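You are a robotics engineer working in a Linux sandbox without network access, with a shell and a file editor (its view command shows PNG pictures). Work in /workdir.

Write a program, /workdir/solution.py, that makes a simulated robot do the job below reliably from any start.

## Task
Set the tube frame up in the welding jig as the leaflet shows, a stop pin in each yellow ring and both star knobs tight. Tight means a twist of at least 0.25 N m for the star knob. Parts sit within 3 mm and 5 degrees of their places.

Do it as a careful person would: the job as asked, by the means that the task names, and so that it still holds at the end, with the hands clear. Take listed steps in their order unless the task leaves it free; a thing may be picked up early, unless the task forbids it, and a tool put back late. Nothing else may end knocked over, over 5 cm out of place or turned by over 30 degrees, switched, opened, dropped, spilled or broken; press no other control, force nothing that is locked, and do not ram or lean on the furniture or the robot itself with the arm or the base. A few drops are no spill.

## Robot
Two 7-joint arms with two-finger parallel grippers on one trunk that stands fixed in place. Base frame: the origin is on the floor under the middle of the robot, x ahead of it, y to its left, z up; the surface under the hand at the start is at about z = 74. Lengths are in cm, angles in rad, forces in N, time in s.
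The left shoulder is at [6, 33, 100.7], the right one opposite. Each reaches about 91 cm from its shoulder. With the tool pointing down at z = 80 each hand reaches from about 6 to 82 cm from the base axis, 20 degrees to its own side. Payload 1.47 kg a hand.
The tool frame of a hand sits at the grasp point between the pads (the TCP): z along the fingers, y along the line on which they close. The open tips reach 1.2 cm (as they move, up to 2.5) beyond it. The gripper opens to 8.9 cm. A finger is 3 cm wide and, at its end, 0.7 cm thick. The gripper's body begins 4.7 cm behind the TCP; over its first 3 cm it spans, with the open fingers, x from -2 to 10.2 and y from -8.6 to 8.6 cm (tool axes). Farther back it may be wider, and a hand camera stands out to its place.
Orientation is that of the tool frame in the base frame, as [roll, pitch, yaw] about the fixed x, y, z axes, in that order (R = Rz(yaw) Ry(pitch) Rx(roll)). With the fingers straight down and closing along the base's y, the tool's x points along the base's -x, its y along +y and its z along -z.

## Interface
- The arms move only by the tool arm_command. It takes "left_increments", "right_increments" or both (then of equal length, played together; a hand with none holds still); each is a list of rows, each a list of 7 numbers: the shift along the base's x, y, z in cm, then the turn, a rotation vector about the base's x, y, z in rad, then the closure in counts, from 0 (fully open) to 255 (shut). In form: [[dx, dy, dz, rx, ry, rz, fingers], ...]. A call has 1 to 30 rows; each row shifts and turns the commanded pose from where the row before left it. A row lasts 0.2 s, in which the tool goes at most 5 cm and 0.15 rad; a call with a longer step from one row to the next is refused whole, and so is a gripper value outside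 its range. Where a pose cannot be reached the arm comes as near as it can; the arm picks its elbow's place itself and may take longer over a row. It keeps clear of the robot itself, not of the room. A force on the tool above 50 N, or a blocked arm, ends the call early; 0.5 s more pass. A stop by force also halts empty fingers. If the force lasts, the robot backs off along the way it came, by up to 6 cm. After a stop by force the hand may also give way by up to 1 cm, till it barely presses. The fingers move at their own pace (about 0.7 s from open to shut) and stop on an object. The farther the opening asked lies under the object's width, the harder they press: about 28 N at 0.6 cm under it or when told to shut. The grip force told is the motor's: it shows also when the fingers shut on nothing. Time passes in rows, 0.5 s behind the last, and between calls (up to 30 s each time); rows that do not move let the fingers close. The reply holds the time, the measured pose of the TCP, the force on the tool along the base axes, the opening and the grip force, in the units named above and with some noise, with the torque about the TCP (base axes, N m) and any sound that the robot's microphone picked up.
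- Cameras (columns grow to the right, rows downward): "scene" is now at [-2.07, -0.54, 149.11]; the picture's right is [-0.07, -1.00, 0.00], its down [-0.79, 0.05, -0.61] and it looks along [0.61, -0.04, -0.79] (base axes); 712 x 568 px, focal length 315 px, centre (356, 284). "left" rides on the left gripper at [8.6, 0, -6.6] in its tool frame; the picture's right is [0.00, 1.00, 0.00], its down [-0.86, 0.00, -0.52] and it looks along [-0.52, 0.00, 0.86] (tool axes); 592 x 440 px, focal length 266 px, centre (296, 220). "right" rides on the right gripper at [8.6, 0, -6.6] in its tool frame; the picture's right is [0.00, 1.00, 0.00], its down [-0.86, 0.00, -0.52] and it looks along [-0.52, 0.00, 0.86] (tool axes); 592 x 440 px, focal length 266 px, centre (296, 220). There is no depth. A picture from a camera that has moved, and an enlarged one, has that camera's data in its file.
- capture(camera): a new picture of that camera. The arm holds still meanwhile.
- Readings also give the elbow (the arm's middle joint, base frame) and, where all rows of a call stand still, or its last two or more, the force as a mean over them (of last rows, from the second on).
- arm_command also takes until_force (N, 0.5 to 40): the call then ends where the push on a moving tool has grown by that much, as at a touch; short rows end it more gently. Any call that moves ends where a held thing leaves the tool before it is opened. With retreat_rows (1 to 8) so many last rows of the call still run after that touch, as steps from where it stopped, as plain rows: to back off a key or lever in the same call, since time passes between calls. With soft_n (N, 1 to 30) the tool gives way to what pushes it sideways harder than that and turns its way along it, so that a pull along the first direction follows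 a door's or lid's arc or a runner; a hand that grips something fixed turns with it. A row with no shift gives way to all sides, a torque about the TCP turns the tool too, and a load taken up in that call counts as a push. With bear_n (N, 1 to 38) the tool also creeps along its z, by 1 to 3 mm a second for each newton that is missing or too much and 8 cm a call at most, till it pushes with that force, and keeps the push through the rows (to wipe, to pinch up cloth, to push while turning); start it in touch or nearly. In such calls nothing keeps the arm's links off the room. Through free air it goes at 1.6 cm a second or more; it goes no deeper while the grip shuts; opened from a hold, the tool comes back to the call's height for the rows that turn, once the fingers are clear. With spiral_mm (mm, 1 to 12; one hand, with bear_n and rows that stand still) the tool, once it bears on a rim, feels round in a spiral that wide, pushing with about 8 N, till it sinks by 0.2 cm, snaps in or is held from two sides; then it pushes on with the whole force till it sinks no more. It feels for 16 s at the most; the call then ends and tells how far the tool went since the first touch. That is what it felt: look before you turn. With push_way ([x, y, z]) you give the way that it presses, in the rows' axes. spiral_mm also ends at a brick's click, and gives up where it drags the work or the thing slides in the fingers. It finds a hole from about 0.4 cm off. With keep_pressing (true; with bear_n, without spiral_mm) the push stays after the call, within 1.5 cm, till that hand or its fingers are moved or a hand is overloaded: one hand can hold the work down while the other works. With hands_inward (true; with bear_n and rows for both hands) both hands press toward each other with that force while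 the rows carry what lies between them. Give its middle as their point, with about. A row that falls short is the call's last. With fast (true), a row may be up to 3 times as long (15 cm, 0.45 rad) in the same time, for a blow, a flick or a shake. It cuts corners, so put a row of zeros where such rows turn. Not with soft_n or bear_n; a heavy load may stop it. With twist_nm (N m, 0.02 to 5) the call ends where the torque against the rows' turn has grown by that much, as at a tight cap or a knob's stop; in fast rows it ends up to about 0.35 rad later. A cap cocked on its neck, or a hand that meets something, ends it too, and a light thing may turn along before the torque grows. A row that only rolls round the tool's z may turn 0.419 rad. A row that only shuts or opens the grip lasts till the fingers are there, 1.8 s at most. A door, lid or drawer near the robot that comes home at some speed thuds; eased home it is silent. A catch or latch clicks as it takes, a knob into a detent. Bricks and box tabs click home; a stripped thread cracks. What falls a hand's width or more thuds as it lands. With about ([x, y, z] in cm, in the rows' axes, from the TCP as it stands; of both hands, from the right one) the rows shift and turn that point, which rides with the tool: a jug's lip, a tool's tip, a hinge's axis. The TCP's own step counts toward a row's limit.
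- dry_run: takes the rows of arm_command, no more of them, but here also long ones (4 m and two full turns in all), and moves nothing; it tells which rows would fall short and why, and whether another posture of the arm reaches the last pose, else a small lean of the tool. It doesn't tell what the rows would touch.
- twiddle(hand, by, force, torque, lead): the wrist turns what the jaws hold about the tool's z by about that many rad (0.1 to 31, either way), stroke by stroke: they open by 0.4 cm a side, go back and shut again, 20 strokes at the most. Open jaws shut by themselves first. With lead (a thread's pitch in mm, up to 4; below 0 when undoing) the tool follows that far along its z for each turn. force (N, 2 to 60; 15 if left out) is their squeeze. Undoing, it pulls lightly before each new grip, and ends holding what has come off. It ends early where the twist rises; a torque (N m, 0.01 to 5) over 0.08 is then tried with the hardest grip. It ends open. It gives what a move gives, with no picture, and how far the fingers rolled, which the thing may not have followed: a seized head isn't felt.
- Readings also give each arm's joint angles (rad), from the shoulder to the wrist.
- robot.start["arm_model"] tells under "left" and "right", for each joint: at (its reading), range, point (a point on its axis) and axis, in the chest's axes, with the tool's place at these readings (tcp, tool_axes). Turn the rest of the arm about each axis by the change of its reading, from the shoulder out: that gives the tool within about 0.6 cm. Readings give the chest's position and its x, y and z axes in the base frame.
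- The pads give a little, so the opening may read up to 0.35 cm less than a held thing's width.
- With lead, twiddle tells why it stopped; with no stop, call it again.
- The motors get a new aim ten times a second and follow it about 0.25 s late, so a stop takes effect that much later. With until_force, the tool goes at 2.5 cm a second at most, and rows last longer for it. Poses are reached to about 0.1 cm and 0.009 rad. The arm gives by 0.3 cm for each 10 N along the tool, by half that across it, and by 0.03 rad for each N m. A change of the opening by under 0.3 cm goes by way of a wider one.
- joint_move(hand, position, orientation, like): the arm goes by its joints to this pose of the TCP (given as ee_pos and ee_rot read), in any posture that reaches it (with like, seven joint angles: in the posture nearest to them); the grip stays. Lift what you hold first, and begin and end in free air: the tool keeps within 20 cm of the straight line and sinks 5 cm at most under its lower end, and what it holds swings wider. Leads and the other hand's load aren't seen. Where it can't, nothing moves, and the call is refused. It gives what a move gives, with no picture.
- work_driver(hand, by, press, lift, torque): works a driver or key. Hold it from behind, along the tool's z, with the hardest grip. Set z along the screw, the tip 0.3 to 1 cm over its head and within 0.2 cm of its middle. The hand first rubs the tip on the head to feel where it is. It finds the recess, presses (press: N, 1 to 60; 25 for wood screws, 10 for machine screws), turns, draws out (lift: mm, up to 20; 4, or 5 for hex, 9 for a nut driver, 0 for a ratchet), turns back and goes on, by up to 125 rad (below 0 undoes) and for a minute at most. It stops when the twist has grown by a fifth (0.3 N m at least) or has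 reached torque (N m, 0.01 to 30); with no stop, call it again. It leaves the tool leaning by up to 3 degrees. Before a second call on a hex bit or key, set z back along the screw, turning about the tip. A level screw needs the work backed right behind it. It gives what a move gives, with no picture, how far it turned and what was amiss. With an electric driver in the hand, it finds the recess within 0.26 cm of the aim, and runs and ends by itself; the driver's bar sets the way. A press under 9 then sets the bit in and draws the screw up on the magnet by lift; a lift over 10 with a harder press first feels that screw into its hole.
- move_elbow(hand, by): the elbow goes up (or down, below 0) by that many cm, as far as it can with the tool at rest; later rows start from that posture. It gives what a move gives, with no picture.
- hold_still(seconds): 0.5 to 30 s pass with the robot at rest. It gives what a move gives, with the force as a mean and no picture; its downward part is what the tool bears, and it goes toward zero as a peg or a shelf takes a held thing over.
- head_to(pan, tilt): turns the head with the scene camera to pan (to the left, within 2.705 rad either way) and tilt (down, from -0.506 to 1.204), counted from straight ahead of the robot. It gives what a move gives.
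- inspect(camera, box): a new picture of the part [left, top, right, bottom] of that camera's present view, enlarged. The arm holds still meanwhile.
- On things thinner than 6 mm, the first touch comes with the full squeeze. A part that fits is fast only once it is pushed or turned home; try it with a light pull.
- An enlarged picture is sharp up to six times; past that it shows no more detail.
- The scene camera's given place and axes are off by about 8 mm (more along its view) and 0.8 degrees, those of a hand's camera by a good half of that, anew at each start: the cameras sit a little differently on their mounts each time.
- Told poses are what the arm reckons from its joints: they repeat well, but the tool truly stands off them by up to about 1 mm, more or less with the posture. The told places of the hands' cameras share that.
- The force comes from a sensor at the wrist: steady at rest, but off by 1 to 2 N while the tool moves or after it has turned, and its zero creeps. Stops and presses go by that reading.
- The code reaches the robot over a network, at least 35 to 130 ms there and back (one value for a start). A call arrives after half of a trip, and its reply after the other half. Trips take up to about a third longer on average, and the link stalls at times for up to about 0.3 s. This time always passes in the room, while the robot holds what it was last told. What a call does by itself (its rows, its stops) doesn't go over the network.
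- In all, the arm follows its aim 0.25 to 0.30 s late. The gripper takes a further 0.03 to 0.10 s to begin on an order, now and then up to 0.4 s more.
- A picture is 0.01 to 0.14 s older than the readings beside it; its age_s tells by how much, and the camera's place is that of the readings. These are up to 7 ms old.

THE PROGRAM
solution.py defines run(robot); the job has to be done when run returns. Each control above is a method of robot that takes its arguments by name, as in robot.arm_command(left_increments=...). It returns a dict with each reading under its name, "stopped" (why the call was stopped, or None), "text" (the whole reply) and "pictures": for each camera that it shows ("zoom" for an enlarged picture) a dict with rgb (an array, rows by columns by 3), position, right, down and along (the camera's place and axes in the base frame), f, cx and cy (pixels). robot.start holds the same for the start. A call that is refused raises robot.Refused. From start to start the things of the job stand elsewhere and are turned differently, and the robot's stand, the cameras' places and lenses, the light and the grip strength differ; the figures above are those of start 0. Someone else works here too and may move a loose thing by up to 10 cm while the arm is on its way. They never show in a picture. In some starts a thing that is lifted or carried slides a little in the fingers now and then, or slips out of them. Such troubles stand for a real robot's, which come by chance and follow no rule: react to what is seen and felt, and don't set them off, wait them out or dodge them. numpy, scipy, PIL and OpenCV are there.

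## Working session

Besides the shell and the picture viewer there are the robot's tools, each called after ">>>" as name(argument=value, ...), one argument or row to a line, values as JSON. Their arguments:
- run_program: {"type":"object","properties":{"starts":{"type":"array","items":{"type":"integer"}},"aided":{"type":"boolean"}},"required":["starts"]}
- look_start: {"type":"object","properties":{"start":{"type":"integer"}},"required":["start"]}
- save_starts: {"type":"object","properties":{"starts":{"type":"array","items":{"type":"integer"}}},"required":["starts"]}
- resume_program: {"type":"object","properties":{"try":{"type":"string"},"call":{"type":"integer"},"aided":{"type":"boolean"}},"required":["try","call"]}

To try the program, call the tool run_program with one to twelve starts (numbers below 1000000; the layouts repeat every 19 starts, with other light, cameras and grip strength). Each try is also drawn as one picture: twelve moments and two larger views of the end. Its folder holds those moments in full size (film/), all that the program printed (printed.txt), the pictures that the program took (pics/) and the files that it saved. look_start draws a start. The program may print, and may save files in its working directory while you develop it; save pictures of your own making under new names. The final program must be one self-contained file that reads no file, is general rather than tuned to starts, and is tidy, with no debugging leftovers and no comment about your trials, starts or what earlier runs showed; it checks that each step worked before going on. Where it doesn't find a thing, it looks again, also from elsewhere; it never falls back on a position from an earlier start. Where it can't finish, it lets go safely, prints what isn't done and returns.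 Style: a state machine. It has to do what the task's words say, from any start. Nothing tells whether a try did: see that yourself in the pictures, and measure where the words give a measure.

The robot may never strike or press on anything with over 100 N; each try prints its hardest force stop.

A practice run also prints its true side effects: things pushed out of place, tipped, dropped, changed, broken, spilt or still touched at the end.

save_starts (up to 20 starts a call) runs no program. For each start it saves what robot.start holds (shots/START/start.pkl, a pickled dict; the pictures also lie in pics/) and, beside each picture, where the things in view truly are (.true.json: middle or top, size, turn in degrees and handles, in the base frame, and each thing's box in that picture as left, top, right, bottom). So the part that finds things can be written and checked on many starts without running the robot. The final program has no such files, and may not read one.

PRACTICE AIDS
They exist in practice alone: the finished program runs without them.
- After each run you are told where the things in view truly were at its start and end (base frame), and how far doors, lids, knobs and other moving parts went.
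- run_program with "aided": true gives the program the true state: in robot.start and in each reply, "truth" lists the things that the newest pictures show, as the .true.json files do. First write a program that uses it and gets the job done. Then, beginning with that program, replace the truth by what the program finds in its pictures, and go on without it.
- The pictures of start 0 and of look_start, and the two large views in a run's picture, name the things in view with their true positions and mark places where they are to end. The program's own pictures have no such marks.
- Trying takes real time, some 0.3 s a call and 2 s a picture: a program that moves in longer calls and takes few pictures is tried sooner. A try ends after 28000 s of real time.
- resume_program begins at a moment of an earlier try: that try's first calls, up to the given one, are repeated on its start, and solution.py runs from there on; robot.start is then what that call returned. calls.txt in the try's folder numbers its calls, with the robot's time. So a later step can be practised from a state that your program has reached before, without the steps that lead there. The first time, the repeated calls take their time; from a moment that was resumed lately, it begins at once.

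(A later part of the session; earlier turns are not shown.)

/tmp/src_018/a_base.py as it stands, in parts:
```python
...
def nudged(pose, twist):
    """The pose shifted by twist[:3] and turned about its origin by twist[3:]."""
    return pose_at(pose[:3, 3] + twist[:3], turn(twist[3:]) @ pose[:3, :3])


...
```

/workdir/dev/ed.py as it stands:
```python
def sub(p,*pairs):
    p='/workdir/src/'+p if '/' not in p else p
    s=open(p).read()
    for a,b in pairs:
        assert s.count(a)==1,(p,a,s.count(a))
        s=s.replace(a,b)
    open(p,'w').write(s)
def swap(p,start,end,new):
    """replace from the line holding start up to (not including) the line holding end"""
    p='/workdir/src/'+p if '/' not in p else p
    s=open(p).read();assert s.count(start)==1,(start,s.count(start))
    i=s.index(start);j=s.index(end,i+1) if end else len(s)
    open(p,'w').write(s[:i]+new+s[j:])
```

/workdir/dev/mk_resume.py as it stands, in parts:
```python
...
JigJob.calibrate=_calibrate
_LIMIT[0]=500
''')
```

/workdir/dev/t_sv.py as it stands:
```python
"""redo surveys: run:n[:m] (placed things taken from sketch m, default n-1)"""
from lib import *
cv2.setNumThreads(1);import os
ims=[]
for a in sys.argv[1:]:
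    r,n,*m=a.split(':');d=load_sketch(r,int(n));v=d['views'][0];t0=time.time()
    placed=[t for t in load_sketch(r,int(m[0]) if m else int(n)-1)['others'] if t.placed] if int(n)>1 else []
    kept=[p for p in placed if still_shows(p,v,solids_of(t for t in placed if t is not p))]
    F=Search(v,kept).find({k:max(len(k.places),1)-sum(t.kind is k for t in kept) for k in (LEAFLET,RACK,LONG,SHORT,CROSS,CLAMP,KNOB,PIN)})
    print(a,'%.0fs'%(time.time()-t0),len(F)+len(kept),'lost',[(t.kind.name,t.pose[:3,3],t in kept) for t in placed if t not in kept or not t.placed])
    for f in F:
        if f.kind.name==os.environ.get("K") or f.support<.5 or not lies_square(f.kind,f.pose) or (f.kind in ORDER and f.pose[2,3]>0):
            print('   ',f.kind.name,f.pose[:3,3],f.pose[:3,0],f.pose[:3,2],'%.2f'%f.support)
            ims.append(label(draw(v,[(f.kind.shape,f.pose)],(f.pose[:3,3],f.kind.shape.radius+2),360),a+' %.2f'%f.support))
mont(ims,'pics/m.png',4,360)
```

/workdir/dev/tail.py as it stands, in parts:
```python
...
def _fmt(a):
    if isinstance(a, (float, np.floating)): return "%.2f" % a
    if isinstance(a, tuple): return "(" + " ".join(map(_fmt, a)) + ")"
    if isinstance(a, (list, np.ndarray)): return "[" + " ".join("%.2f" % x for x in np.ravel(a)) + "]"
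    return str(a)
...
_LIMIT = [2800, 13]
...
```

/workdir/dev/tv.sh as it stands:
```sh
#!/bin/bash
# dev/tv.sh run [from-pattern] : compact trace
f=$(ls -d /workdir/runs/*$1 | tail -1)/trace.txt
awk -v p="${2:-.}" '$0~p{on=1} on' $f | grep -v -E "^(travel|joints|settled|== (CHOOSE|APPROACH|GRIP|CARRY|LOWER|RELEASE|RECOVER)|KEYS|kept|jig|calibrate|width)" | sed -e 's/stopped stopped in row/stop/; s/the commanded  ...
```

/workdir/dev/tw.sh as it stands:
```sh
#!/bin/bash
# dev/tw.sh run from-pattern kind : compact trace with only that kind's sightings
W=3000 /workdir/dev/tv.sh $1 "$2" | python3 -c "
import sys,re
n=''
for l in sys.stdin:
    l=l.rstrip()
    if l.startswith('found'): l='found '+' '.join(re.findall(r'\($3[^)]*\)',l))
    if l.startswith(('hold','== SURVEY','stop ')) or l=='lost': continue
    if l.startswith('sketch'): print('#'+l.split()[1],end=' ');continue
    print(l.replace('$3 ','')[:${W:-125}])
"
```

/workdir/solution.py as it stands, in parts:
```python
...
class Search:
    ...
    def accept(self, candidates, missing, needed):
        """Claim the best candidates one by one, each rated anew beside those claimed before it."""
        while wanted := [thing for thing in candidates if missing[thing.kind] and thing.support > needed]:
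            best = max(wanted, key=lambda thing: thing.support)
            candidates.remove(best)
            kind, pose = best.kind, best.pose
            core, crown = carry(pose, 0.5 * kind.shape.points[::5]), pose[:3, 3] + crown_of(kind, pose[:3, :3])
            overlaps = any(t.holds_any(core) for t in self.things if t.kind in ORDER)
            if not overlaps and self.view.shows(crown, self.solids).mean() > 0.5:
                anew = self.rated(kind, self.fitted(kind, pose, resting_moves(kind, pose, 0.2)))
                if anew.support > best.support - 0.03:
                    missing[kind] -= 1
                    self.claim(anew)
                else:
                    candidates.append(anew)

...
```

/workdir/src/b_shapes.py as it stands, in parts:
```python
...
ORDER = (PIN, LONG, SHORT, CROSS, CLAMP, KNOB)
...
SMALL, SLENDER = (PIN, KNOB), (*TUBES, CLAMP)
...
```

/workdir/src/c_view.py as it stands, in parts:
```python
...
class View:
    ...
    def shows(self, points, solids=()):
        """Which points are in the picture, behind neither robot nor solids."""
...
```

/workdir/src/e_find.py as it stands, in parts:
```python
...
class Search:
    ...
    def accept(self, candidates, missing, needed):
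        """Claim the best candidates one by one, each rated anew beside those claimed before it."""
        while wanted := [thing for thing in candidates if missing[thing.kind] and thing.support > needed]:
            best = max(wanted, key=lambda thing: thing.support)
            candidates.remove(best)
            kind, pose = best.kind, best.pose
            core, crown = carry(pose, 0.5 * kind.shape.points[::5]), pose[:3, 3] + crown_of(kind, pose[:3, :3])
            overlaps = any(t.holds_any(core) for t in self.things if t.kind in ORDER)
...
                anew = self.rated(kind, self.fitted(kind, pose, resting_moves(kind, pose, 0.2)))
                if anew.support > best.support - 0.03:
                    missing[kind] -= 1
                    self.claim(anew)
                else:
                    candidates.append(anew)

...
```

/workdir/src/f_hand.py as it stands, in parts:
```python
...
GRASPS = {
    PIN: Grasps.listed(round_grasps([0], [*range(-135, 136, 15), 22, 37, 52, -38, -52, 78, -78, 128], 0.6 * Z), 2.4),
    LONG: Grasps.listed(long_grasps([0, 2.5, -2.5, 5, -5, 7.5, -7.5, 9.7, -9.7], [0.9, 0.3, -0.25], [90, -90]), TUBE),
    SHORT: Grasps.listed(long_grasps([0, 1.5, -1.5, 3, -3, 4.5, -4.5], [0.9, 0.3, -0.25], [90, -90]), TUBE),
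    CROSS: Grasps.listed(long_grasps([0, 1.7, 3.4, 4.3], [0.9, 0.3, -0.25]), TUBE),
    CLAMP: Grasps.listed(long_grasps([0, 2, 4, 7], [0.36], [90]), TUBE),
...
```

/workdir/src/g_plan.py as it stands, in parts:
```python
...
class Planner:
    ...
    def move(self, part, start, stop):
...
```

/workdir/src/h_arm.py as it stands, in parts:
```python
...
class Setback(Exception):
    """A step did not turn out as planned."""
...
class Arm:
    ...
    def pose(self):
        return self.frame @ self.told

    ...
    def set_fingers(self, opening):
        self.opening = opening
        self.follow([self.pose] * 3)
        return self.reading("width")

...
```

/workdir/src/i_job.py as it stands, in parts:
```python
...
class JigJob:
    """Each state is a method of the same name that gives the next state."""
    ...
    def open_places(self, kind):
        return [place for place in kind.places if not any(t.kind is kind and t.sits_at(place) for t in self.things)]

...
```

View /workdir/pics/m.png

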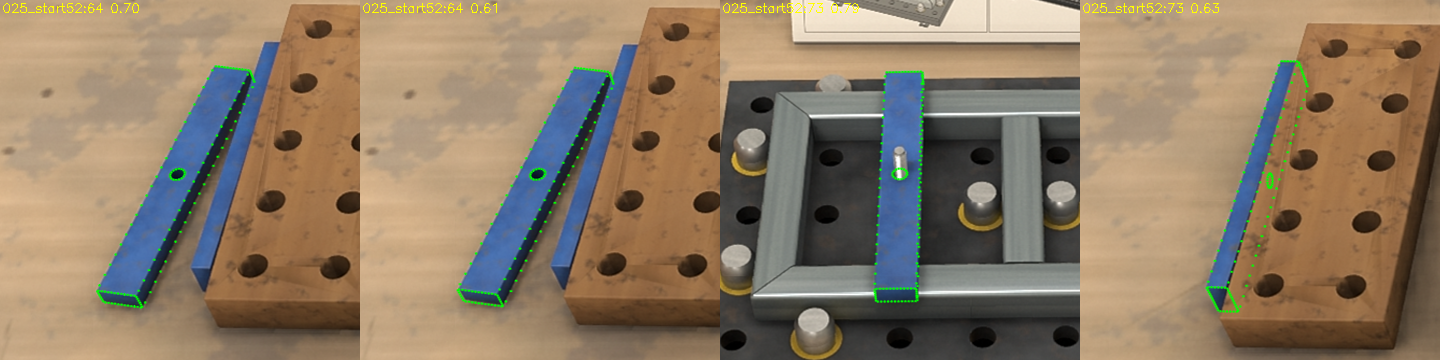

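```bash
cd /workdir && grep -n "as_thought" src/i_job.py && grep -n "ON_SIDE" src/b_shapes.py && python3 - <<'E'
import sys
sys.path.insert(0,'dev')
from ed import *
sub('e_find.py',('''            if not overlaps and self.view.shows(crown, self.solids).mean() > 0.5:
''','''            doubles = any(np.linalg.norm(np.cross((t.pose - pose)[:3, 3], best.sight)) < 0.5
                          for t in self.things if t.kind is kind)
            if not overlaps and not doubles and self.view.shows(crown, self.solids).mean() > 0.5:
'''))
E
K="clamp bar" python3 dev/t_sv.py 025_start52:64 025_start52:73 | cut -c1-250; grep -n -m3 "^== SURVEY 958\|^== SURVEY 1087" runs/025_start52/trace.txt; awk '$2>955 && $2<975' runs/025_start52/calls.txt | head -12
```

```text
254:        as_thought = self.examine() and part.placed == placed and not planner.covering(part)
255:        return State.GRIP if as_thought and self.adopt(planner.pluck(part)) else State.CHOOSE
282:            as_thought = part.support == MEASURED or part.is_like(Thing(kind, match.pose))
284:            return as_thought
98:FLAT, ON_SIDE, ON_END, OVER = np.eye(3), turn(X * np.pi / 2), turn(Y * np.pi / 2), turn(Y * np.pi)
115:             [(FLAT, HALF), (ON_SIDE, HALF)], [(FLAT, HALF), (ON_SIDE.T, HALF)] + tipped(X, -45),
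025_start52:64 7s 20 lost []
    clamp bar [-2.6  38.09 -2.65] [ 0.98 -0.17  0.  ] [0. 0. 1.] 0.70
025_start52:73 4s 21 lost []
    clamp bar [0.07 7.58 3.  ] [1. 0. 0.] [0. 0. 1.] 0.79
    clamp bar [-1.6  34.1  -2.03] [ 1.   -0.05  0.  ] [-0.05 -1.    0.  ] 0.63
598:== SURVEY 958.80
691:== SURVEY 1087.80
451 955.1 s arm_command
452 956.5 s arm_command
453 958.8 s arm_command
454 958.9 s inspect
455 959.1 s inspect
456 962.6 s arm_command
457 964.6 s joint_move
458 964.7 s inspect
459 964.9 s inspect
460 965.0 s inspect
461 965.1 s inspect
462 965.2 s inspect
```

```bash
cd /workdir && python3 dev/mk_resume.py 025_start52 64 && python3 dev/build.py dev/x_resume.py && cat dev/tail.py
```

```text
left 8 [  0.32  -0.21  -0.31  -0.    -0.     0.   -61.52   0.52 -77.26  -0.  ] 1.4210854715202004e-14 0.3964573515993172
right 7 [ -0.26  -0.3   -1.16   0.01  -0.     0.   -61.54   0.48 -77.25  -0.  ] 2.1884716261411086e-12 0.17724011681342228
2295 lines
ATTR? capture 2276


import pickle, time, traceback
np.set_printoptions(precision=2, suppress=True, linewidth=200)
_LOG = open("trace.txt", "w")
_N = [0]
def _fmt(a):
    if isinstance(a, (float, np.floating)): return "%.2f" % a
    if isinstance(a, tuple): return "(" + " ".join(map(_fmt, a)) + ")"
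    if isinstance(a, (list, np.ndarray)): return "[" + " ".join("%.2f" % x for x in np.ravel(a)) + "]"
    return str(a)
def trace(*a):
    _LOG.write(" ".join(map(_fmt, a)) + "\n"); _LOG.flush()
_print = print
def print(*a):
    trace("!!", *a); _print(*a)
def sketch(name, views, items):
    _N[0] += 1
    trace("sketch", _N[0], name)
    names = {id(k.shape): k.name for k in ORDER + (RACK, LEAFLET)}
    vs = [dict(picture=dict(v.picture, rgb=cv2.imencode(".png", v.rgb)[1]), eye=v.eye, axes=v.axes, screens=[(h.planes, h.corners) for h in v.screens]) for v in views]
    job = _JOB[0]
    pickle.dump(dict(name=name, views=vs, items=[(names.get(id(s), "face"), p) for s, p in items], things=[(t.kind.name, t.pose, t is job.move.part) for t in job.things],
                     tool=job.move.arm.pose if job.move.arm else None, held=job.held), open("sk%03d.pkl" % _N[0], "wb"))
_JOB = []
_LIMIT = [2800, 13]
_T0 = time.time()
_choose = JigJob.choose
def _limited(self):
    if self.link.readings["clock"] > _LIMIT[0] or self.searches > 1 or self.setbacks > _LIMIT[1]:
        print("DEV LIMIT"); return State.FINISH
    return _choose(self)
JigJob.choose = _limited
def run(robot):
    t0 = time.time()
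    if len(robot.start.get("pictures", {})) < 3:
        robot.start["pictures"] = {c: robot.capture(camera=c)["pictures"][c] for c in ("scene", "left", "right")}
    _LIMIT[0] += robot.start["clock"]
    _JOB.append(JigJob(robot))
    try:
        _JOB[0].run()
    except Exception:
        print(traceback.format_exc())
    _print("real", round(time.time() - t0), "clock", _JOB[0].link.readings["clock"], "moves", _JOB[0].moves)
```

>>> resume_program(
  try="025_start52",
  call=457,
)

```text
start 52: the program ran to its end; ended at 1503 s after 125 calls; force stops 0; side effects: none; picture: runs/026_start52/film.png
truly, at the start (base frame, cm): stop pin middle [76.9, 42.3, 76.0], turned -44.0 degrees; stop pin middle [45.8, 42.1, 76.0], turned 44.0 degrees; stop pin middle [44.4, 48.0, 76.0], turned -21.0 degrees; stop pin middle [40.5, 14.7, 76.0], turned 50.0 degrees; stop pin middle [75.6, 18.5, 76.0], turned 78.0 degrees; stop pin middle [77.4, 47.1, 76.0], turned -21.0 degrees; stop pin middle [51.5, 52.0, 76.0], turned 112.0 degrees; stop pin middle [43.6, -4.2, 76.0], turned 112.0 degrees; stop pin middle [71.9, 43.9, 76.0], turned 16.0 degrees; stop pin middle [89.6, 35.5, 76.0], turned -63.0 degrees; long mitred tube middle [62.3, -26.4, 75.2], turned 0.0 degrees; short mitred tube middle [53.5, -37.3, 75.2], turned -2.0 degrees; clamp bar middle [58.9, 37.6, 74.6], turned -100.0 degrees; long mitred tube middle [64.6, -32.0, 75.2], turned -1.0 degrees; short mitred tube middle [56.2, -49.1, 75.2], turned 32.0 degrees; clamp bar middle [59.3, 44.7, 74.6], turned -94.0 degrees
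truly, at the end (base frame, cm): stop pin middle [56.5, -18.0, 77.0], turned -148.0 degrees; stop pin middle [51.5, -13.0, 77.0], turned 42.0 degrees; stop pin middle [66.5, 17.0, 77.0], turned -47.0 degrees; stop pin middle [61.5, -3.0, 77.0], turned 18.0 degrees; stop pin middle [71.5, 12.0, 77.0], turned -47.0 degrees; stop pin middle [51.5, 12.0, 77.0], turned -176.0 degrees; stop pin middle [66.5, -18.0, 77.0], turned 95.0 degrees; stop pin middle [61.5, 2.0, 77.0], turned -4.0 degrees; stop pin middle [56.5, 17.1, 77.0], turned -12.0 degrees; long mitred tube middle [54.0, -0.4, 78.4], turned -90.0 degrees; short mitred tube middle [61.5, -15.5, 78.4], turned 0.0 degrees; clamp bar middle [61.4, -7.9, 80.3], turned -90.0 degrees; long mitred tube middle [69.0, -0.5, 78.4], turned 90.0 degrees; short mitred tube middle [61.5, 14.5, 78.4], turned 180.0 degrees; clamp bar middle [61.5, 7.0, 80.3], turned -90.0 degrees; square-cut tube middle [61.5, -0.5, 78.4], turned 0.0 degrees
DEV LIMIT
real 586 clock 1503.3 moves 6
```

```bash
cd /workdir && dev/tw.sh 026_start52 "== SURVEY" "clamp bar" | head -60; grep "^==" runs/026_start52/trace.txt | tr '\n' ' '
```

```text
#1 found ([-2.59 38.11 -2.65] 1.00 0.71) ([-2.19 45.14 -2.65] 1.00 0.70)
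move left 0.63 True [-2.19 45.14 -2.65] [0 0 1.00] to [0 7.50 3.00] [0 0 1.00]
examined [0.03 0.01 0 0 0 -0.03] 0.86 0.82 1.00
#2 grip 0.33 (4.10 4.10) [0 0 2.12] [0 0 -1.00] [0 0 -1.00]
#3 lowered 0 stay -0.20 [0.30 0 -0.70] [0 -0.01 0.03 -0.34 -0.30 -0.19]
rests [0.04 -0.03 0.04 0 0 -0.12] 0.75 0.66 1.79
#4 move left 0.90 True [-2.59 38.11 -2.65] [0 0 1.00] to [0 -7.50 3.00] [0 0 1.00]
examined [-0.01 0.02 0 0 0 -0.01] 0.87 0.58 0.90
#5 grip 0.90 (4.10 4.10) [-2.00 0 2.12] [0 0 -1.00] [0 0 -1.00]
#6 lowered 0 stay -0.20 [-0.80 1.30 2.00] [-0.03 0.03 0.05 -0.07 -0.27 -0.26]
rests [-0.03 0.03 0.04 0 0 -0.36] 0.72 0.48 1.48
#7 move star knob left 0.33 True [18.81 28.00 -1.50] [0 0 1.00] to [0 7.50 6.10] [0 0 1.00]
examined [-0.10 -0.02 0 0 0 0.28] 0.84 0.56 1.00
#8 grip 0.32 (5.90 5.90) [-0.31 -0.10 1.21] [0.26 0 -0.97] [0.15 -0.21 -0.97]
#9 lowered star knob 0 stay -0.20 [0 0 -0.60] [0.03 0.01 1.18 -0.02 -0.16 0.05]
#10 lowered star knob 1 stay -0.20 [-0.50 0.50 -0.40] [0.01 -0.02 1.20 -0.32 0.07 0]
spiral left {} [0.01 -0.02 0.01 -0.01 0 0]
rests star knob [0.01 0 0.09 0 0 -0.36] 0.79 0.53 1.71
#11 move star knob left 3.84 True [26.73 21.87 -1.50] [0 0 1.00] to [0 -7.50 6.10] [0 0 1.00]
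examined [-0.11 0 0 0 0 0.75] 0.93 0.62 1.00
#12 grip 3.68 (5.90 5.90) [-0.56 0.77 1.35] [0.47 -0.33 -0.82] [0.55 0.18 -0.82]
#13 lowered star knob 0 stay -0.20 [-2.10 1.40 4.40] [-0.01 -0.04 0.08 0.11 0.01 0.15]
rests star knob [0.01 0 0.10 0 0 0.22] 0.94 0.62 1.00
#14 == TIGHTEN 1110.70
knob [0.01 0 -0.01 0 0 -1.26] 0.81
#15 twiddle None 18.68 [-0.03 -7.52 7.42] [-0.08 -0.07 0.01]
twiddle None 15.71 [0.01 -7.57 7.16] [-0.11 -0.07 0.01]
twiddle the twist at the wrist rose to the torque asked for 3.77 [0.08 -7.52 7.09] [0.02 -0.06 0]
knob [0 0.01 -0.74 0 0 0.63] 0.81
#16 == TIGHTEN 1311.50
knob [0.01 -0.01 0.03 0 0 2.51] 0.78
#17 twiddle None 19.02 [-0.05 7.48 7.50] [-0.05 -0.02 -0.04]
twiddle None 15.71 [-0.05 7.51 7.32] [-0.06 0 -0.04]
twiddle the twist at the wrist rose to the torque asked for 4.07 [0.17 7.39 7.32] [0.03 0.02 -0.01]
knob [0 0 -0.76 0 0 -0.70] 0.79
#18 !! DEV LIMIT
== FINISH 1497.50
== CALIBRATE 964.60 == SURVEY 964.60 == CHOOSE 964.60 == APPROACH 964.60 == GRIP 978.40 == CARRY 990.50 == LOWER 994.70 == RELEASE 1002.00 == CHOOSE 1005.70 == APPROACH 1005.70 == GRIP 1009.80 == CARRY 1022.80 == LOWER 1027.50 == RELEASE 1034.70 == CHOOSE 1038.80 == APPROACH 1038.80 == GRIP 1044.20 == CARRY 1057.40 == LOWER 1061.10 == RELEASE 1075.00 == CHOOSE 1079.20 == APPROACH 1079.20 == GRIP 1083.40 == CARRY 1096.60 == LOWER 1102.00 == RELEASE 1106.60 == CHOOSE 1110.70 == TIGHTEN 1110.70 == CHOOSE 1311.50 == TIGHTEN 1311.50 == CHOOSE 1497.50 == FINISH 1497.50 
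```

```bash
cd /workdir && awk '$2>1085 && $2<1096' runs/025_start52/calls.txt | head -8; python3 dev/mk_resume.py 025_start52 73 >/dev/null && sed -i 's/_LIMIT\[0\]=500/_LIMIT[0]=260/' dev/x_resume.py && python3 dev/build.py dev/x_resume.py
```

```text
522 1085.5 s arm_command
523 1087.8 s arm_command
524 1087.9 s inspect
525 1088.1 s inspect
526 1092.1 s arm_command
527 1094.1 s joint_move
528 1094.2 s inspect
529 1094.4 s inspect
2295 lines
ATTR? capture 2276
```

>>> resume_program(
  try="025_start52",
  call=527,
)

```text
start 52: the program ran to its end; ended at 1473 s after 119 calls; force stops 0; side effects: none; picture: runs/027_start52/film.png
truly, at the start (base frame, cm): stop pin middle [76.9, 42.3, 76.0], turned -44.0 degrees; stop pin middle [45.8, 42.1, 76.0], turned 44.0 degrees; stop pin middle [44.4, 48.0, 76.0], turned -21.0 degrees; stop pin middle [40.5, 14.7, 76.0], turned 50.0 degrees; stop pin middle [75.6, 18.5, 76.0], turned 78.0 degrees; stop pin middle [77.4, 47.1, 76.0], turned -21.0 degrees; stop pin middle [51.5, 52.0, 76.0], turned 112.0 degrees; stop pin middle [43.6, -4.2, 76.0], turned 112.0 degrees; stop pin middle [71.9, 43.9, 76.0], turned 16.0 degrees; stop pin middle [89.6, 35.5, 76.0], turned -63.0 degrees; long mitred tube middle [62.3, -26.4, 75.2], turned 0.0 degrees; short mitred tube middle [53.5, -37.3, 75.2], turned -2.0 degrees; clamp bar middle [58.9, 37.6, 74.6], turned -100.0 degrees; long mitred tube middle [64.6, -32.0, 75.2], turned -1.0 degrees; short mitred tube middle [56.2, -49.1, 75.2], turned 32.0 degrees; clamp bar middle [59.3, 44.7, 74.6], turned -94.0 degrees
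truly, at the end (base frame, cm): stop pin middle [56.5, -18.0, 77.0], turned -148.0 degrees; stop pin middle [51.5, -13.0, 77.0], turned 42.0 degrees; stop pin middle [66.5, 17.0, 77.0], turned -47.0 degrees; stop pin middle [71.5, -13.0, 77.0], turned 3.0 degrees; stop pin middle [61.5, -3.0, 77.0], turned 18.0 degrees; stop pin middle [51.5, 12.0, 77.0], turned -176.0 degrees; stop pin middle [66.5, -18.0, 77.0], turned 95.0 degrees; stop pin middle [61.5, 2.0, 77.0], turned -4.0 degrees; stop pin middle [56.5, 17.1, 77.0], turned -12.0 degrees; long mitred tube middle [54.0, -0.4, 78.4], turned -90.0 degrees; short mitred tube middle [61.5, -15.5, 78.4], turned 0.0 degrees; clamp bar middle [61.5, 7.1, 80.3], turned -90.0 degrees; long mitred tube middle [69.0, -0.5, 78.4], turned 90.0 degrees; short mitred tube middle [61.5, 14.5, 78.4], turned 180.0 degrees; clamp bar middle [61.5, -8.0, 80.3], turned -90.0 degrees; square-cut tube middle [61.5, -0.5, 78.4], turned 0.0 degrees
DEV LIMIT
Not done: star knob not tight
real 625 clock 1472.7 moves 6
```

```bash
cd /workdir && dev/tw.sh 027_start52 "== SURVEY" "clamp bar" | head -20
```

```text
#1 found ([-1.59 34.11 -2.03] 0 0.63)
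== SHOVE 1094.10
examined [-0.08 0.01 0 0 0 -0.08] 0.96 0.64 0.42
#2 #3 found ([13.29 33.36 -2.03] 0 0.74)
move left 16.52 False [13.29 33.36 -2.03] [-0.07 -1.00 0] to [-26.00 0 -1.99] [-0.67 0 0.75]
examined [-0.03 0.02 0 0 0 -0.14] 0.92 0.54 0.98
#4 grip 16.22 (4.10 3.00) [1.17 3.11 0] [0.26 -0.02 -0.97] [-0.72 -0.26 -0.64]
#5 lowered 0 stay 0.03 [0.30 -0.20 -1.60] [0.02 -0.06 0.03 0.05 0.08 -0.05]
move left 0.65 True [-25.29 0 -2.65] [0 0 1.00] to [0 -7.50 3.00] [0 0 1.00]
examined [-0.07 -0.07 0 0 0 -0.35] 0.86 0.57 0.90
#6 grip 0.65 (4.10 4.10) [-2.00 0 2.12] [0 0 -1.00] [0 0 -1.00]
#7 lowered 0 stay -0.20 [0.30 -0.20 -2.80] [-0.01 -0.04 0.08 0.34 -0.46 -0.08]
rests [-0.11 -0.03 0.23 0 0 -0.10] 0.72 0.46 1.50
#8 move star knob left 0.33 True [18.81 27.99 -1.50] [0 0 1.00] to [0 7.50 6.10] [0 0 1.00]
examined [-0.11 -0.01 0 0 0 0.27] 0.82 0.55 1.00
#9 grip 0.32 (5.90 5.90) [-0.31 -0.10 1.21] [0.26 0 -0.97] [0.15 -0.21 -0.97]
#10 lowered star knob 0 stay -0.20 [-1.80 1.30 4.00] [-0.01 0.01 0.05 -0.07 0.25 0.02]
rests star knob [0.01 0 0.09 0 0 -0.59] 0.81 0.54 1.73
#11 move star knob left 3.82 True [26.72 21.87 -1.50] [0 0 1.00] to [0 -7.50 6.10] [0 0 1.00]
examined [-0.13 0 0 0 0 0.65] 0.92 0.61 1.00
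```

```bash
cd /workdir && cat dev/t_first.py; (python3 dev/t_first.py $(ls runs | grep -E "^022") > /tmp/a.txt & python3 dev/t_first.py $(ls runs | grep -E "^025") > /tmp/b.txt; wait); cut -c1-200 /tmp/a.txt /tmp/b.txt
```

```text
from lib import *
cv2.setNumThreads(1)
for r in sys.argv[1:]:
    d=load_sketch(r,1);v=d['views'][0];t0=time.time()
    F=Search(v,[]).find({k:max(len(k.places),1) for k in KINDS})
    old=d['others'];txt=''
    for f in F:
        o=min((t for t in old if t.kind is f.kind),key=lambda t:apart(t.pose,f.pose))
        if apart(o.pose,f.pose)>.3 or angle_between(f.pose,f.nearest_alike(o.pose))>.15: txt+=' [%s %s %.2f d%.1f a%.2f]'%(f.kind.name,f.pose[:3,3],f.support,apart(o.pose,f.pose),angle_between(f.pose,f.nearest_alike(o.pose)))
    print(r,len(F),len(old),'min %.2f'%min(f.support for f in F if f.kind in ORDER),'%.0fs'%(time.time()-t0),txt,flush=True)
022_start38 21 21 min 0.44 51s 
022_start39 21 21 min 0.49 51s 
022_start40 21 21 min 0.52 51s 
022_start41 21 21 min 0.52 21s 
022_start42 21 21 min 0.49 51s 
022_start43 21 21 min 0.43 50s 
022_start44 21 21 min 0.50 55s 
022_start45 21 21 min 0.47 52s 
022_start46 21 21 min 0.47 22s 
022_start47 21 21 min 0.60 21s 
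025_start48 21 21 min 0.51 20s 
025_start49 21 21 min 0.52 20s 
025_start50 21 21 min 0.48 49s 
025_start51 21 21 min 0.47 51s 
025_start52 21 21 min 0.43 51s 
025_start53 21 21 min 0.46 49s 
025_start54 21 21 min 0.43 51s 
025_start55 21 21 min 0.55 21s 
025_start56 21 21 min 0.50 55s 
```

```bash
cd /workdir && cat src/a_base.py src/d_fit.py
```

```text
"""Set the tube frame up in the welding jig.

A state machine surveys the bench, then fetches and fits the parts in the
leaflet's order: stop pins, long tubes, short tubes, cross tube, clamp bars and
star knobs.  Everything is located by matching the outlines of its known shape
to the edges in the pictures.  Lengths are in cm and poses are 4 x 4 matrices.
"""

import contextlib
import itertools
from dataclasses import dataclass, replace
from enum import Enum, auto
from functools import cached_property, lru_cache

import cv2
import numpy as np
from scipy.optimize import least_squares, linear_sum_assignment
from scipy.spatial import ConvexHull
from scipy.spatial.distance import cdist
from scipy.spatial.transform import Rotation

# --------------------------------------------------------------------------
# Geometry
# --------------------------------------------------------------------------

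X, Y, Z = np.eye(3)


def unit(v):
    v = np.asarray(v, float)
    return v / np.maximum(np.linalg.norm(v, axis=-1, keepdims=True), 1e-9)


def wrap(angle, period=2 * np.pi):
    return (angle + period / 2) % period - period / 2


def heading(v):
    return np.arctan2(v[..., 1], v[..., 0])


def turn(rotvec):
    return cv2.Rodrigues(np.asarray(rotvec, float))[0]


def turn_between(a, b):
    """The shortest rotation that takes the unit vector a to b."""
    axis = np.cross(a, b)
    return turn(unit(axis) * np.arctan2(np.linalg.norm(axis), a @ b))


def rotvec_of(matrix):
    return Rotation.from_matrix(matrix).as_rotvec()


def pose_at(position, rotation=np.eye(3)):
    pose = np.eye(4)
    pose[:3, :3], pose[:3, 3] = rotation, position
    return pose


def inverse(pose):
    back = pose[:3, :3].T
    return pose_at(-back @ pose[:3, 3], back)


def carry(pose, points):
    return np.asarray(points) @ pose[:3, :3].T + pose[:3, 3]


def shifted(pose, shift):
    return pose_at(pose[:3, 3] + shift, pose[:3, :3])


def nudged(pose, twist):
    """The pose shifted by twist[:3] and turned about its origin by twist[3:]."""
    return pose_at(pose[:3, 3] + twist[:3], turn(twist[3:]) @ pose[:3, :3])


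def apart(a, b):
    return float(np.linalg.norm(a[:3, 3] - b[:3, 3]))


def angle_between(a, b):
    return float(np.linalg.norm(rotvec_of(b[:3, :3] @ a[:3, :3].T)))


def twist_between(a, b):
    return np.r_[b[:3, 3] - a[:3, 3], rotvec_of(b[:3, :3] @ a[:3, :3].T)]


def tool_axes(yaw, tilt=0.0):
    """Fingers down, camera toward yaw; tilt swings the tips the same way."""
    return turn(Z * yaw) @ turn(-Y * tilt) @ np.diag([1.0, -1.0, -1.0])


def freedoms(shifts=(), turns=()):
    """Twists along which a fit may move a pose, each as long as its range."""
    none = np.zeros(3)
    return np.array([np.r_[s, none] for s in shifts] + [np.r_[none, t] for t in turns])


def ring_of(radius, z, count=32, centre=(0.0, 0.0)):
    angles = np.arange(count) * 2 * np.pi / count
    return np.c_[centre[0] + radius * np.cos(angles), centre[1] + radius * np.sin(angles), np.full(count, z)]


def lathe(profile, count=32, centre=(0.0, 0.0)):
    return np.array([ring_of(radius, z, count, centre) for z, radius in profile])


def block(xs, ys, zs):
    corners = [(xs[0], ys[0]), (xs[1], ys[0]), (xs[1], ys[1]), (xs[0], ys[1])]
    return np.array([[(x, y, z) for x, y in corners] for z in zs], float)


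class Hull:
    """A convex solid, as the planes that bound it."""

    def __init__(self, planes, corners):
        self.planes, self.corners = planes, corners
        self.low, self.high = corners.min(0), corners.max(0)

    @classmethod
    def around(cls, points):
        points = np.reshape(points, (-1, 3))
        hull = ConvexHull(points)
        return cls(np.unique(hull.equations.round(4), axis=0), points[hull.vertices])

    def at(self, pose):
        return Hull(self.planes @ inverse(pose), carry(pose, self.corners))

    def distance(self, points):
        return (points @ self.planes[:, :3].T + self.planes[:, 3]).max(-1)

    def hides(self, eye, points, grow=-0.03):
        start = self.planes[:, :3] @ eye + self.planes[:, 3] - grow
        rate = (points - eye) @ self.planes[:, :3].T
        cross = -start / np.where(abs(rate) < 1e-9, 1e-9, rate)
        enter = np.where(rate < 0, cross, 0).max(-1)
        leave = np.where(rate >= 0, cross, 1).min(-1)
        return enter < leave


class Shape:
    """A solid made of lofts (stacks of closed sections), with its edges sampled.

    marks are (closed curve, outward normal) pairs for holes and paint.
    """

    def __init__(self, lofts, step, marks=(), coarse=None):
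        self.pieces = [Hull.around(loft) for loft in lofts]
        self.hulls = [Hull.around(loft) for loft in coarse] if coarse else self.pieces
        edges = [(*edge, i) for i, loft in enumerate(lofts) for edge in self.edges(loft)]
        for curve, normal in marks:
            edges += [(a, b, normal, normal, True, -1) for a, b in zip(curve, np.roll(curve, -1, 0))]
        rows = []
        for a, b, first, second, sharp, piece in edges:
            length = np.linalg.norm(b - a)
            count = int(np.clip(round(length / step), 1, 24))
            for along in (np.arange(count) + 0.5) / count:
                weight = min(length / count, 2 * step)
                rows.append((a + (b - a) * along, (b - a) / length, first, second, sharp, piece, weight))
        (self.points, self.tangents, self.first, self.second,
         self.sharp, self.piece, self.weights) = map(np.array, zip(*rows))
        self.radius = np.linalg.norm(self.points, axis=1).max()

    @staticmethod
    def edges(loft):
        ahead = np.roll(loft, -1, 1)
        sides = unit(np.cross(ahead[1:] - loft[:-1], loft[1:] - ahead[:-1]))
        caps = [unit(np.cross(loft[k], ahead[k]).sum(0)) * sign for k, sign in ((0, -1), (-1, 1))]
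        count = loft.shape[1]
        faces = np.concatenate([[[caps[0]] * count], sides, [[caps[1]] * count]])
        for k, j in itertools.product(range(len(loft)), range(count)):
            below, above = faces[k, j], faces[k + 1, j]
            yield loft[k, j], ahead[k, j], below, above, below @ above < 0.6
            if k + 1 < len(loft):
                before, after = sides[k, j - 1], sides[k, j]
                yield loft[k, j], loft[k + 1, j], before, after, before @ after < 0.6

    def outline(self, pose, eye):
        """Points, directions and weights of the edges that show from eye."""
        eye = carry(inverse(pose), eye)
        sight = unit(eye - self.points)
        first, second = (np.einsum("ij,ij->i", sight, normals) for normals in (self.first, self.second))
        chosen = np.flatnonzero(((first > 0) != (second > 0)) | (self.sharp & (first > 0)))
        if len(self.pieces) > 1:
            for i, piece in enumerate(self.pieces):
                chosen = chosen[(self.piece[chosen] == i) | ~piece.hides(eye, self.points[chosen])]
        tangents, facing = self.tangents[chosen], np.minimum(first, second)[chosen]
        weights = self.weights[chosen] * np.sqrt(1.001 - np.einsum("ij,ij->i", tangents, sight[chosen]) ** 2)
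        weights *= np.where(facing > 0, np.clip(facing / 0.15, 0.01, 1), 1)  # a face seen edge on is one line
        return carry(pose, self.points[chosen]), tangents @ pose[:3, :3].T, weights

    def solids(self, pose):
        return [hull.at(pose) for hull in self.hulls]

    def drop(self, rotation):
        """How far the lowest point lies under the origin."""
        return -min((piece.corners @ rotation[2]).min() for piece in self.pieces)



# --------------------------------------------------------------------------
# Matching outlines to pictures
# --------------------------------------------------------------------------

EDGE_WIDTH = 0.045  # how far an edge may lie off the outline and still count in full
STIFFNESS = 0.02    # the support that a move through its whole range has to gain


@dataclass
class Match:
    pose: np.ndarray
    support: float = 0.0  # share of the visible outline that lies on edges
    seen: float = 0.0     # share of the outline that is visible, summed over views
    ends: float = 0.0     # of a long thing, the support of the worse end

    def beats(self, support):
        return self.support > support and self.ends > 0.6 * support and self.seen > 0.3


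def edge_evidence(shape, pose, views, moves, solids, usable, span):
    """Edges near the outline: how they move with the pose, offsets, strengths, widths, weights and ends."""
    rows, seen = [], 0.0
    for view in views:
        points, tangents, weights = shape.outline(pose, view.eye)
        shown = view.shows(points, solids)
        if usable is not None:
            shown &= usable[view.cells(points)] > 0
        if shown.sum() < 6:
            continue
        seen += weights[shown].sum() / weights.sum()
        points, tangents, weights = points[shown], tangents[shown], weights[shown]
        pixels, normals = view.project_edges(points, tangents)
        motion = moves[:, None, :3] + np.cross(moves[:, None, 3:], points - pose[:3, 3])
        rates = 100 * ((view.project(points + 0.01 * motion) - pixels) * normals).sum(2).T
        scale = view.scale(points)[:, None]
        reach = min(span * np.linalg.norm(rates, axis=1).max() + 0.15 * scale.max() + 3, 150)
        offsets, strengths = view.edges_across(pixels, normals, reach)
        lengthwise = (points - pose[:3, 3]) @ pose[:3, 0]
        ends = np.sign(lengthwise) * (abs(lengthwise) > 3) * (abs(tangents @ pose[:3, 0]) < 0.95)
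        rows.append((rates / scale, offsets / scale, strengths, np.hypot(EDGE_WIDTH, 0.7 / scale), weights, ends))
    return [np.concatenate(column) for column in zip(*rows)], seen


def fit(shape, pose, views, moves, solids, usable=None):
    """Move the pose along the twists in moves till its outline lies on edges; usable masks a single view."""
    random = np.random.default_rng(0)
    amounts = np.zeros(len(moves))
    for span, count in ((1.0, 400), (0.25, 60), (0.0, 1)):
        evidence, seen = edge_evidence(shape, nudged(pose, amounts @ moves), views, moves, solids, usable, span)
        if not evidence:
            return Match(pose)
        rates, offsets, strengths, width, weights, ends = evidence
        weights = weights / weights.sum()

        def judge(steps, blur):
            misses = offsets - (steps @ rates.T)[..., None]
            agreement = strengths / (1 + misses ** 2 / (3 * (width ** 2 + blur ** 2))) ** 2
            nearest = agreement.argmax(2)[..., None]
            agreement, misses = (np.take_along_axis(a, nearest, 2)[..., 0] for a in (agreement, misses))
            return agreement @ weights - STIFFNESS * ((amounts + steps) ** 2).sum(1), agreement, misses

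        blur = 0.15 * span * np.sqrt(weights @ (rates ** 2).sum(1))
        steps = random.uniform(-span, span, (count, len(moves))) * np.linspace(0, 1, count)[:, None] ** 0.3
        steps = steps[np.argsort(-judge(steps, blur)[0])[:16]]
        for _ in range(8):
            _, agreement, misses = judge(steps, blur)
            pull = weights * agreement * 2 / (3 * (width[:, 0] ** 2 + blur ** 2) + misses ** 2)
            curvature = (rates.T * pull[:, None]) @ rates + STIFFNESS * np.eye(len(moves))
            slope = (pull * misses) @ rates - STIFFNESS * (amounts + steps)
            steps = steps + np.linalg.solve(curvature, slope[..., None])[..., 0]
            blur *= 0.65
        scores, agreement, _ = judge(steps, 0.0)
        amounts, agreement = amounts + steps[scores.argmax()], agreement[scores.argmax()]
    support = agreement @ weights
    at_ends = np.array([weights * (ends == end) for end in (-1, 1)])
    worse_end = ((at_ends @ agreement + 0.02 * support) / (at_ends.sum(1) + 0.03)).min()
    return Match(nudged(pose, amounts @ moves), support, seen, worse_end)
```

```bash
cd /workdir && cat > dev/x_drop3.py <<'E'

_LIMIT[:] = 2700, 14
_LEFT = dict(zip(ORDER, [2, *np.random.default_rng().permutation([1, 1, 1, 0]), 1]))
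_AT = {k: int(np.random.default_rng().integers(1, len(k.places) + 1)) for k in ORDER}
_carry = JigJob.carry
def _dropping(self):
    part, arm = self.move.part, self.move.arm
    rng = np.random.default_rng(int(self.link.readings["clock"] * 10))
    if not (self.move.stop.final and _LEFT[part.kind] and len(self.open_places(part.kind)) <= _AT[part.kind]):
        return _carry(self)
    _LEFT[part.kind] -= 1
    _AT[part.kind] = max(1, _AT[part.kind] - 2)
    def go(*legs, step):
        del arm.go
        n = max(1, int(len(legs[1]) * rng.uniform(0.05, 1.0)))
        arm.go(legs[0], legs[1][:n], step=step)
        if part.kind in SMALL:
            arm.go([nudged(arm.pose, np.r_[0.3 * Z, rng.uniform(-0.15, 0.15, 2), 0])])
        arm.set_fingers(GRASPS[part.kind].width + 2)
        raise Setback("TEST DROP " + part.kind.name + _fmt(arm.pose[:3, 3]))
    arm.go = go
    return _carry(self)
JigJob.carry = _dropping
E
python3 dev/build.py dev/x_drop3.py; df -h /workdir | tail -1
```

```text
2306 lines
ATTR? capture 2276
/dev/vda        252G   15G   67G  18% /
```

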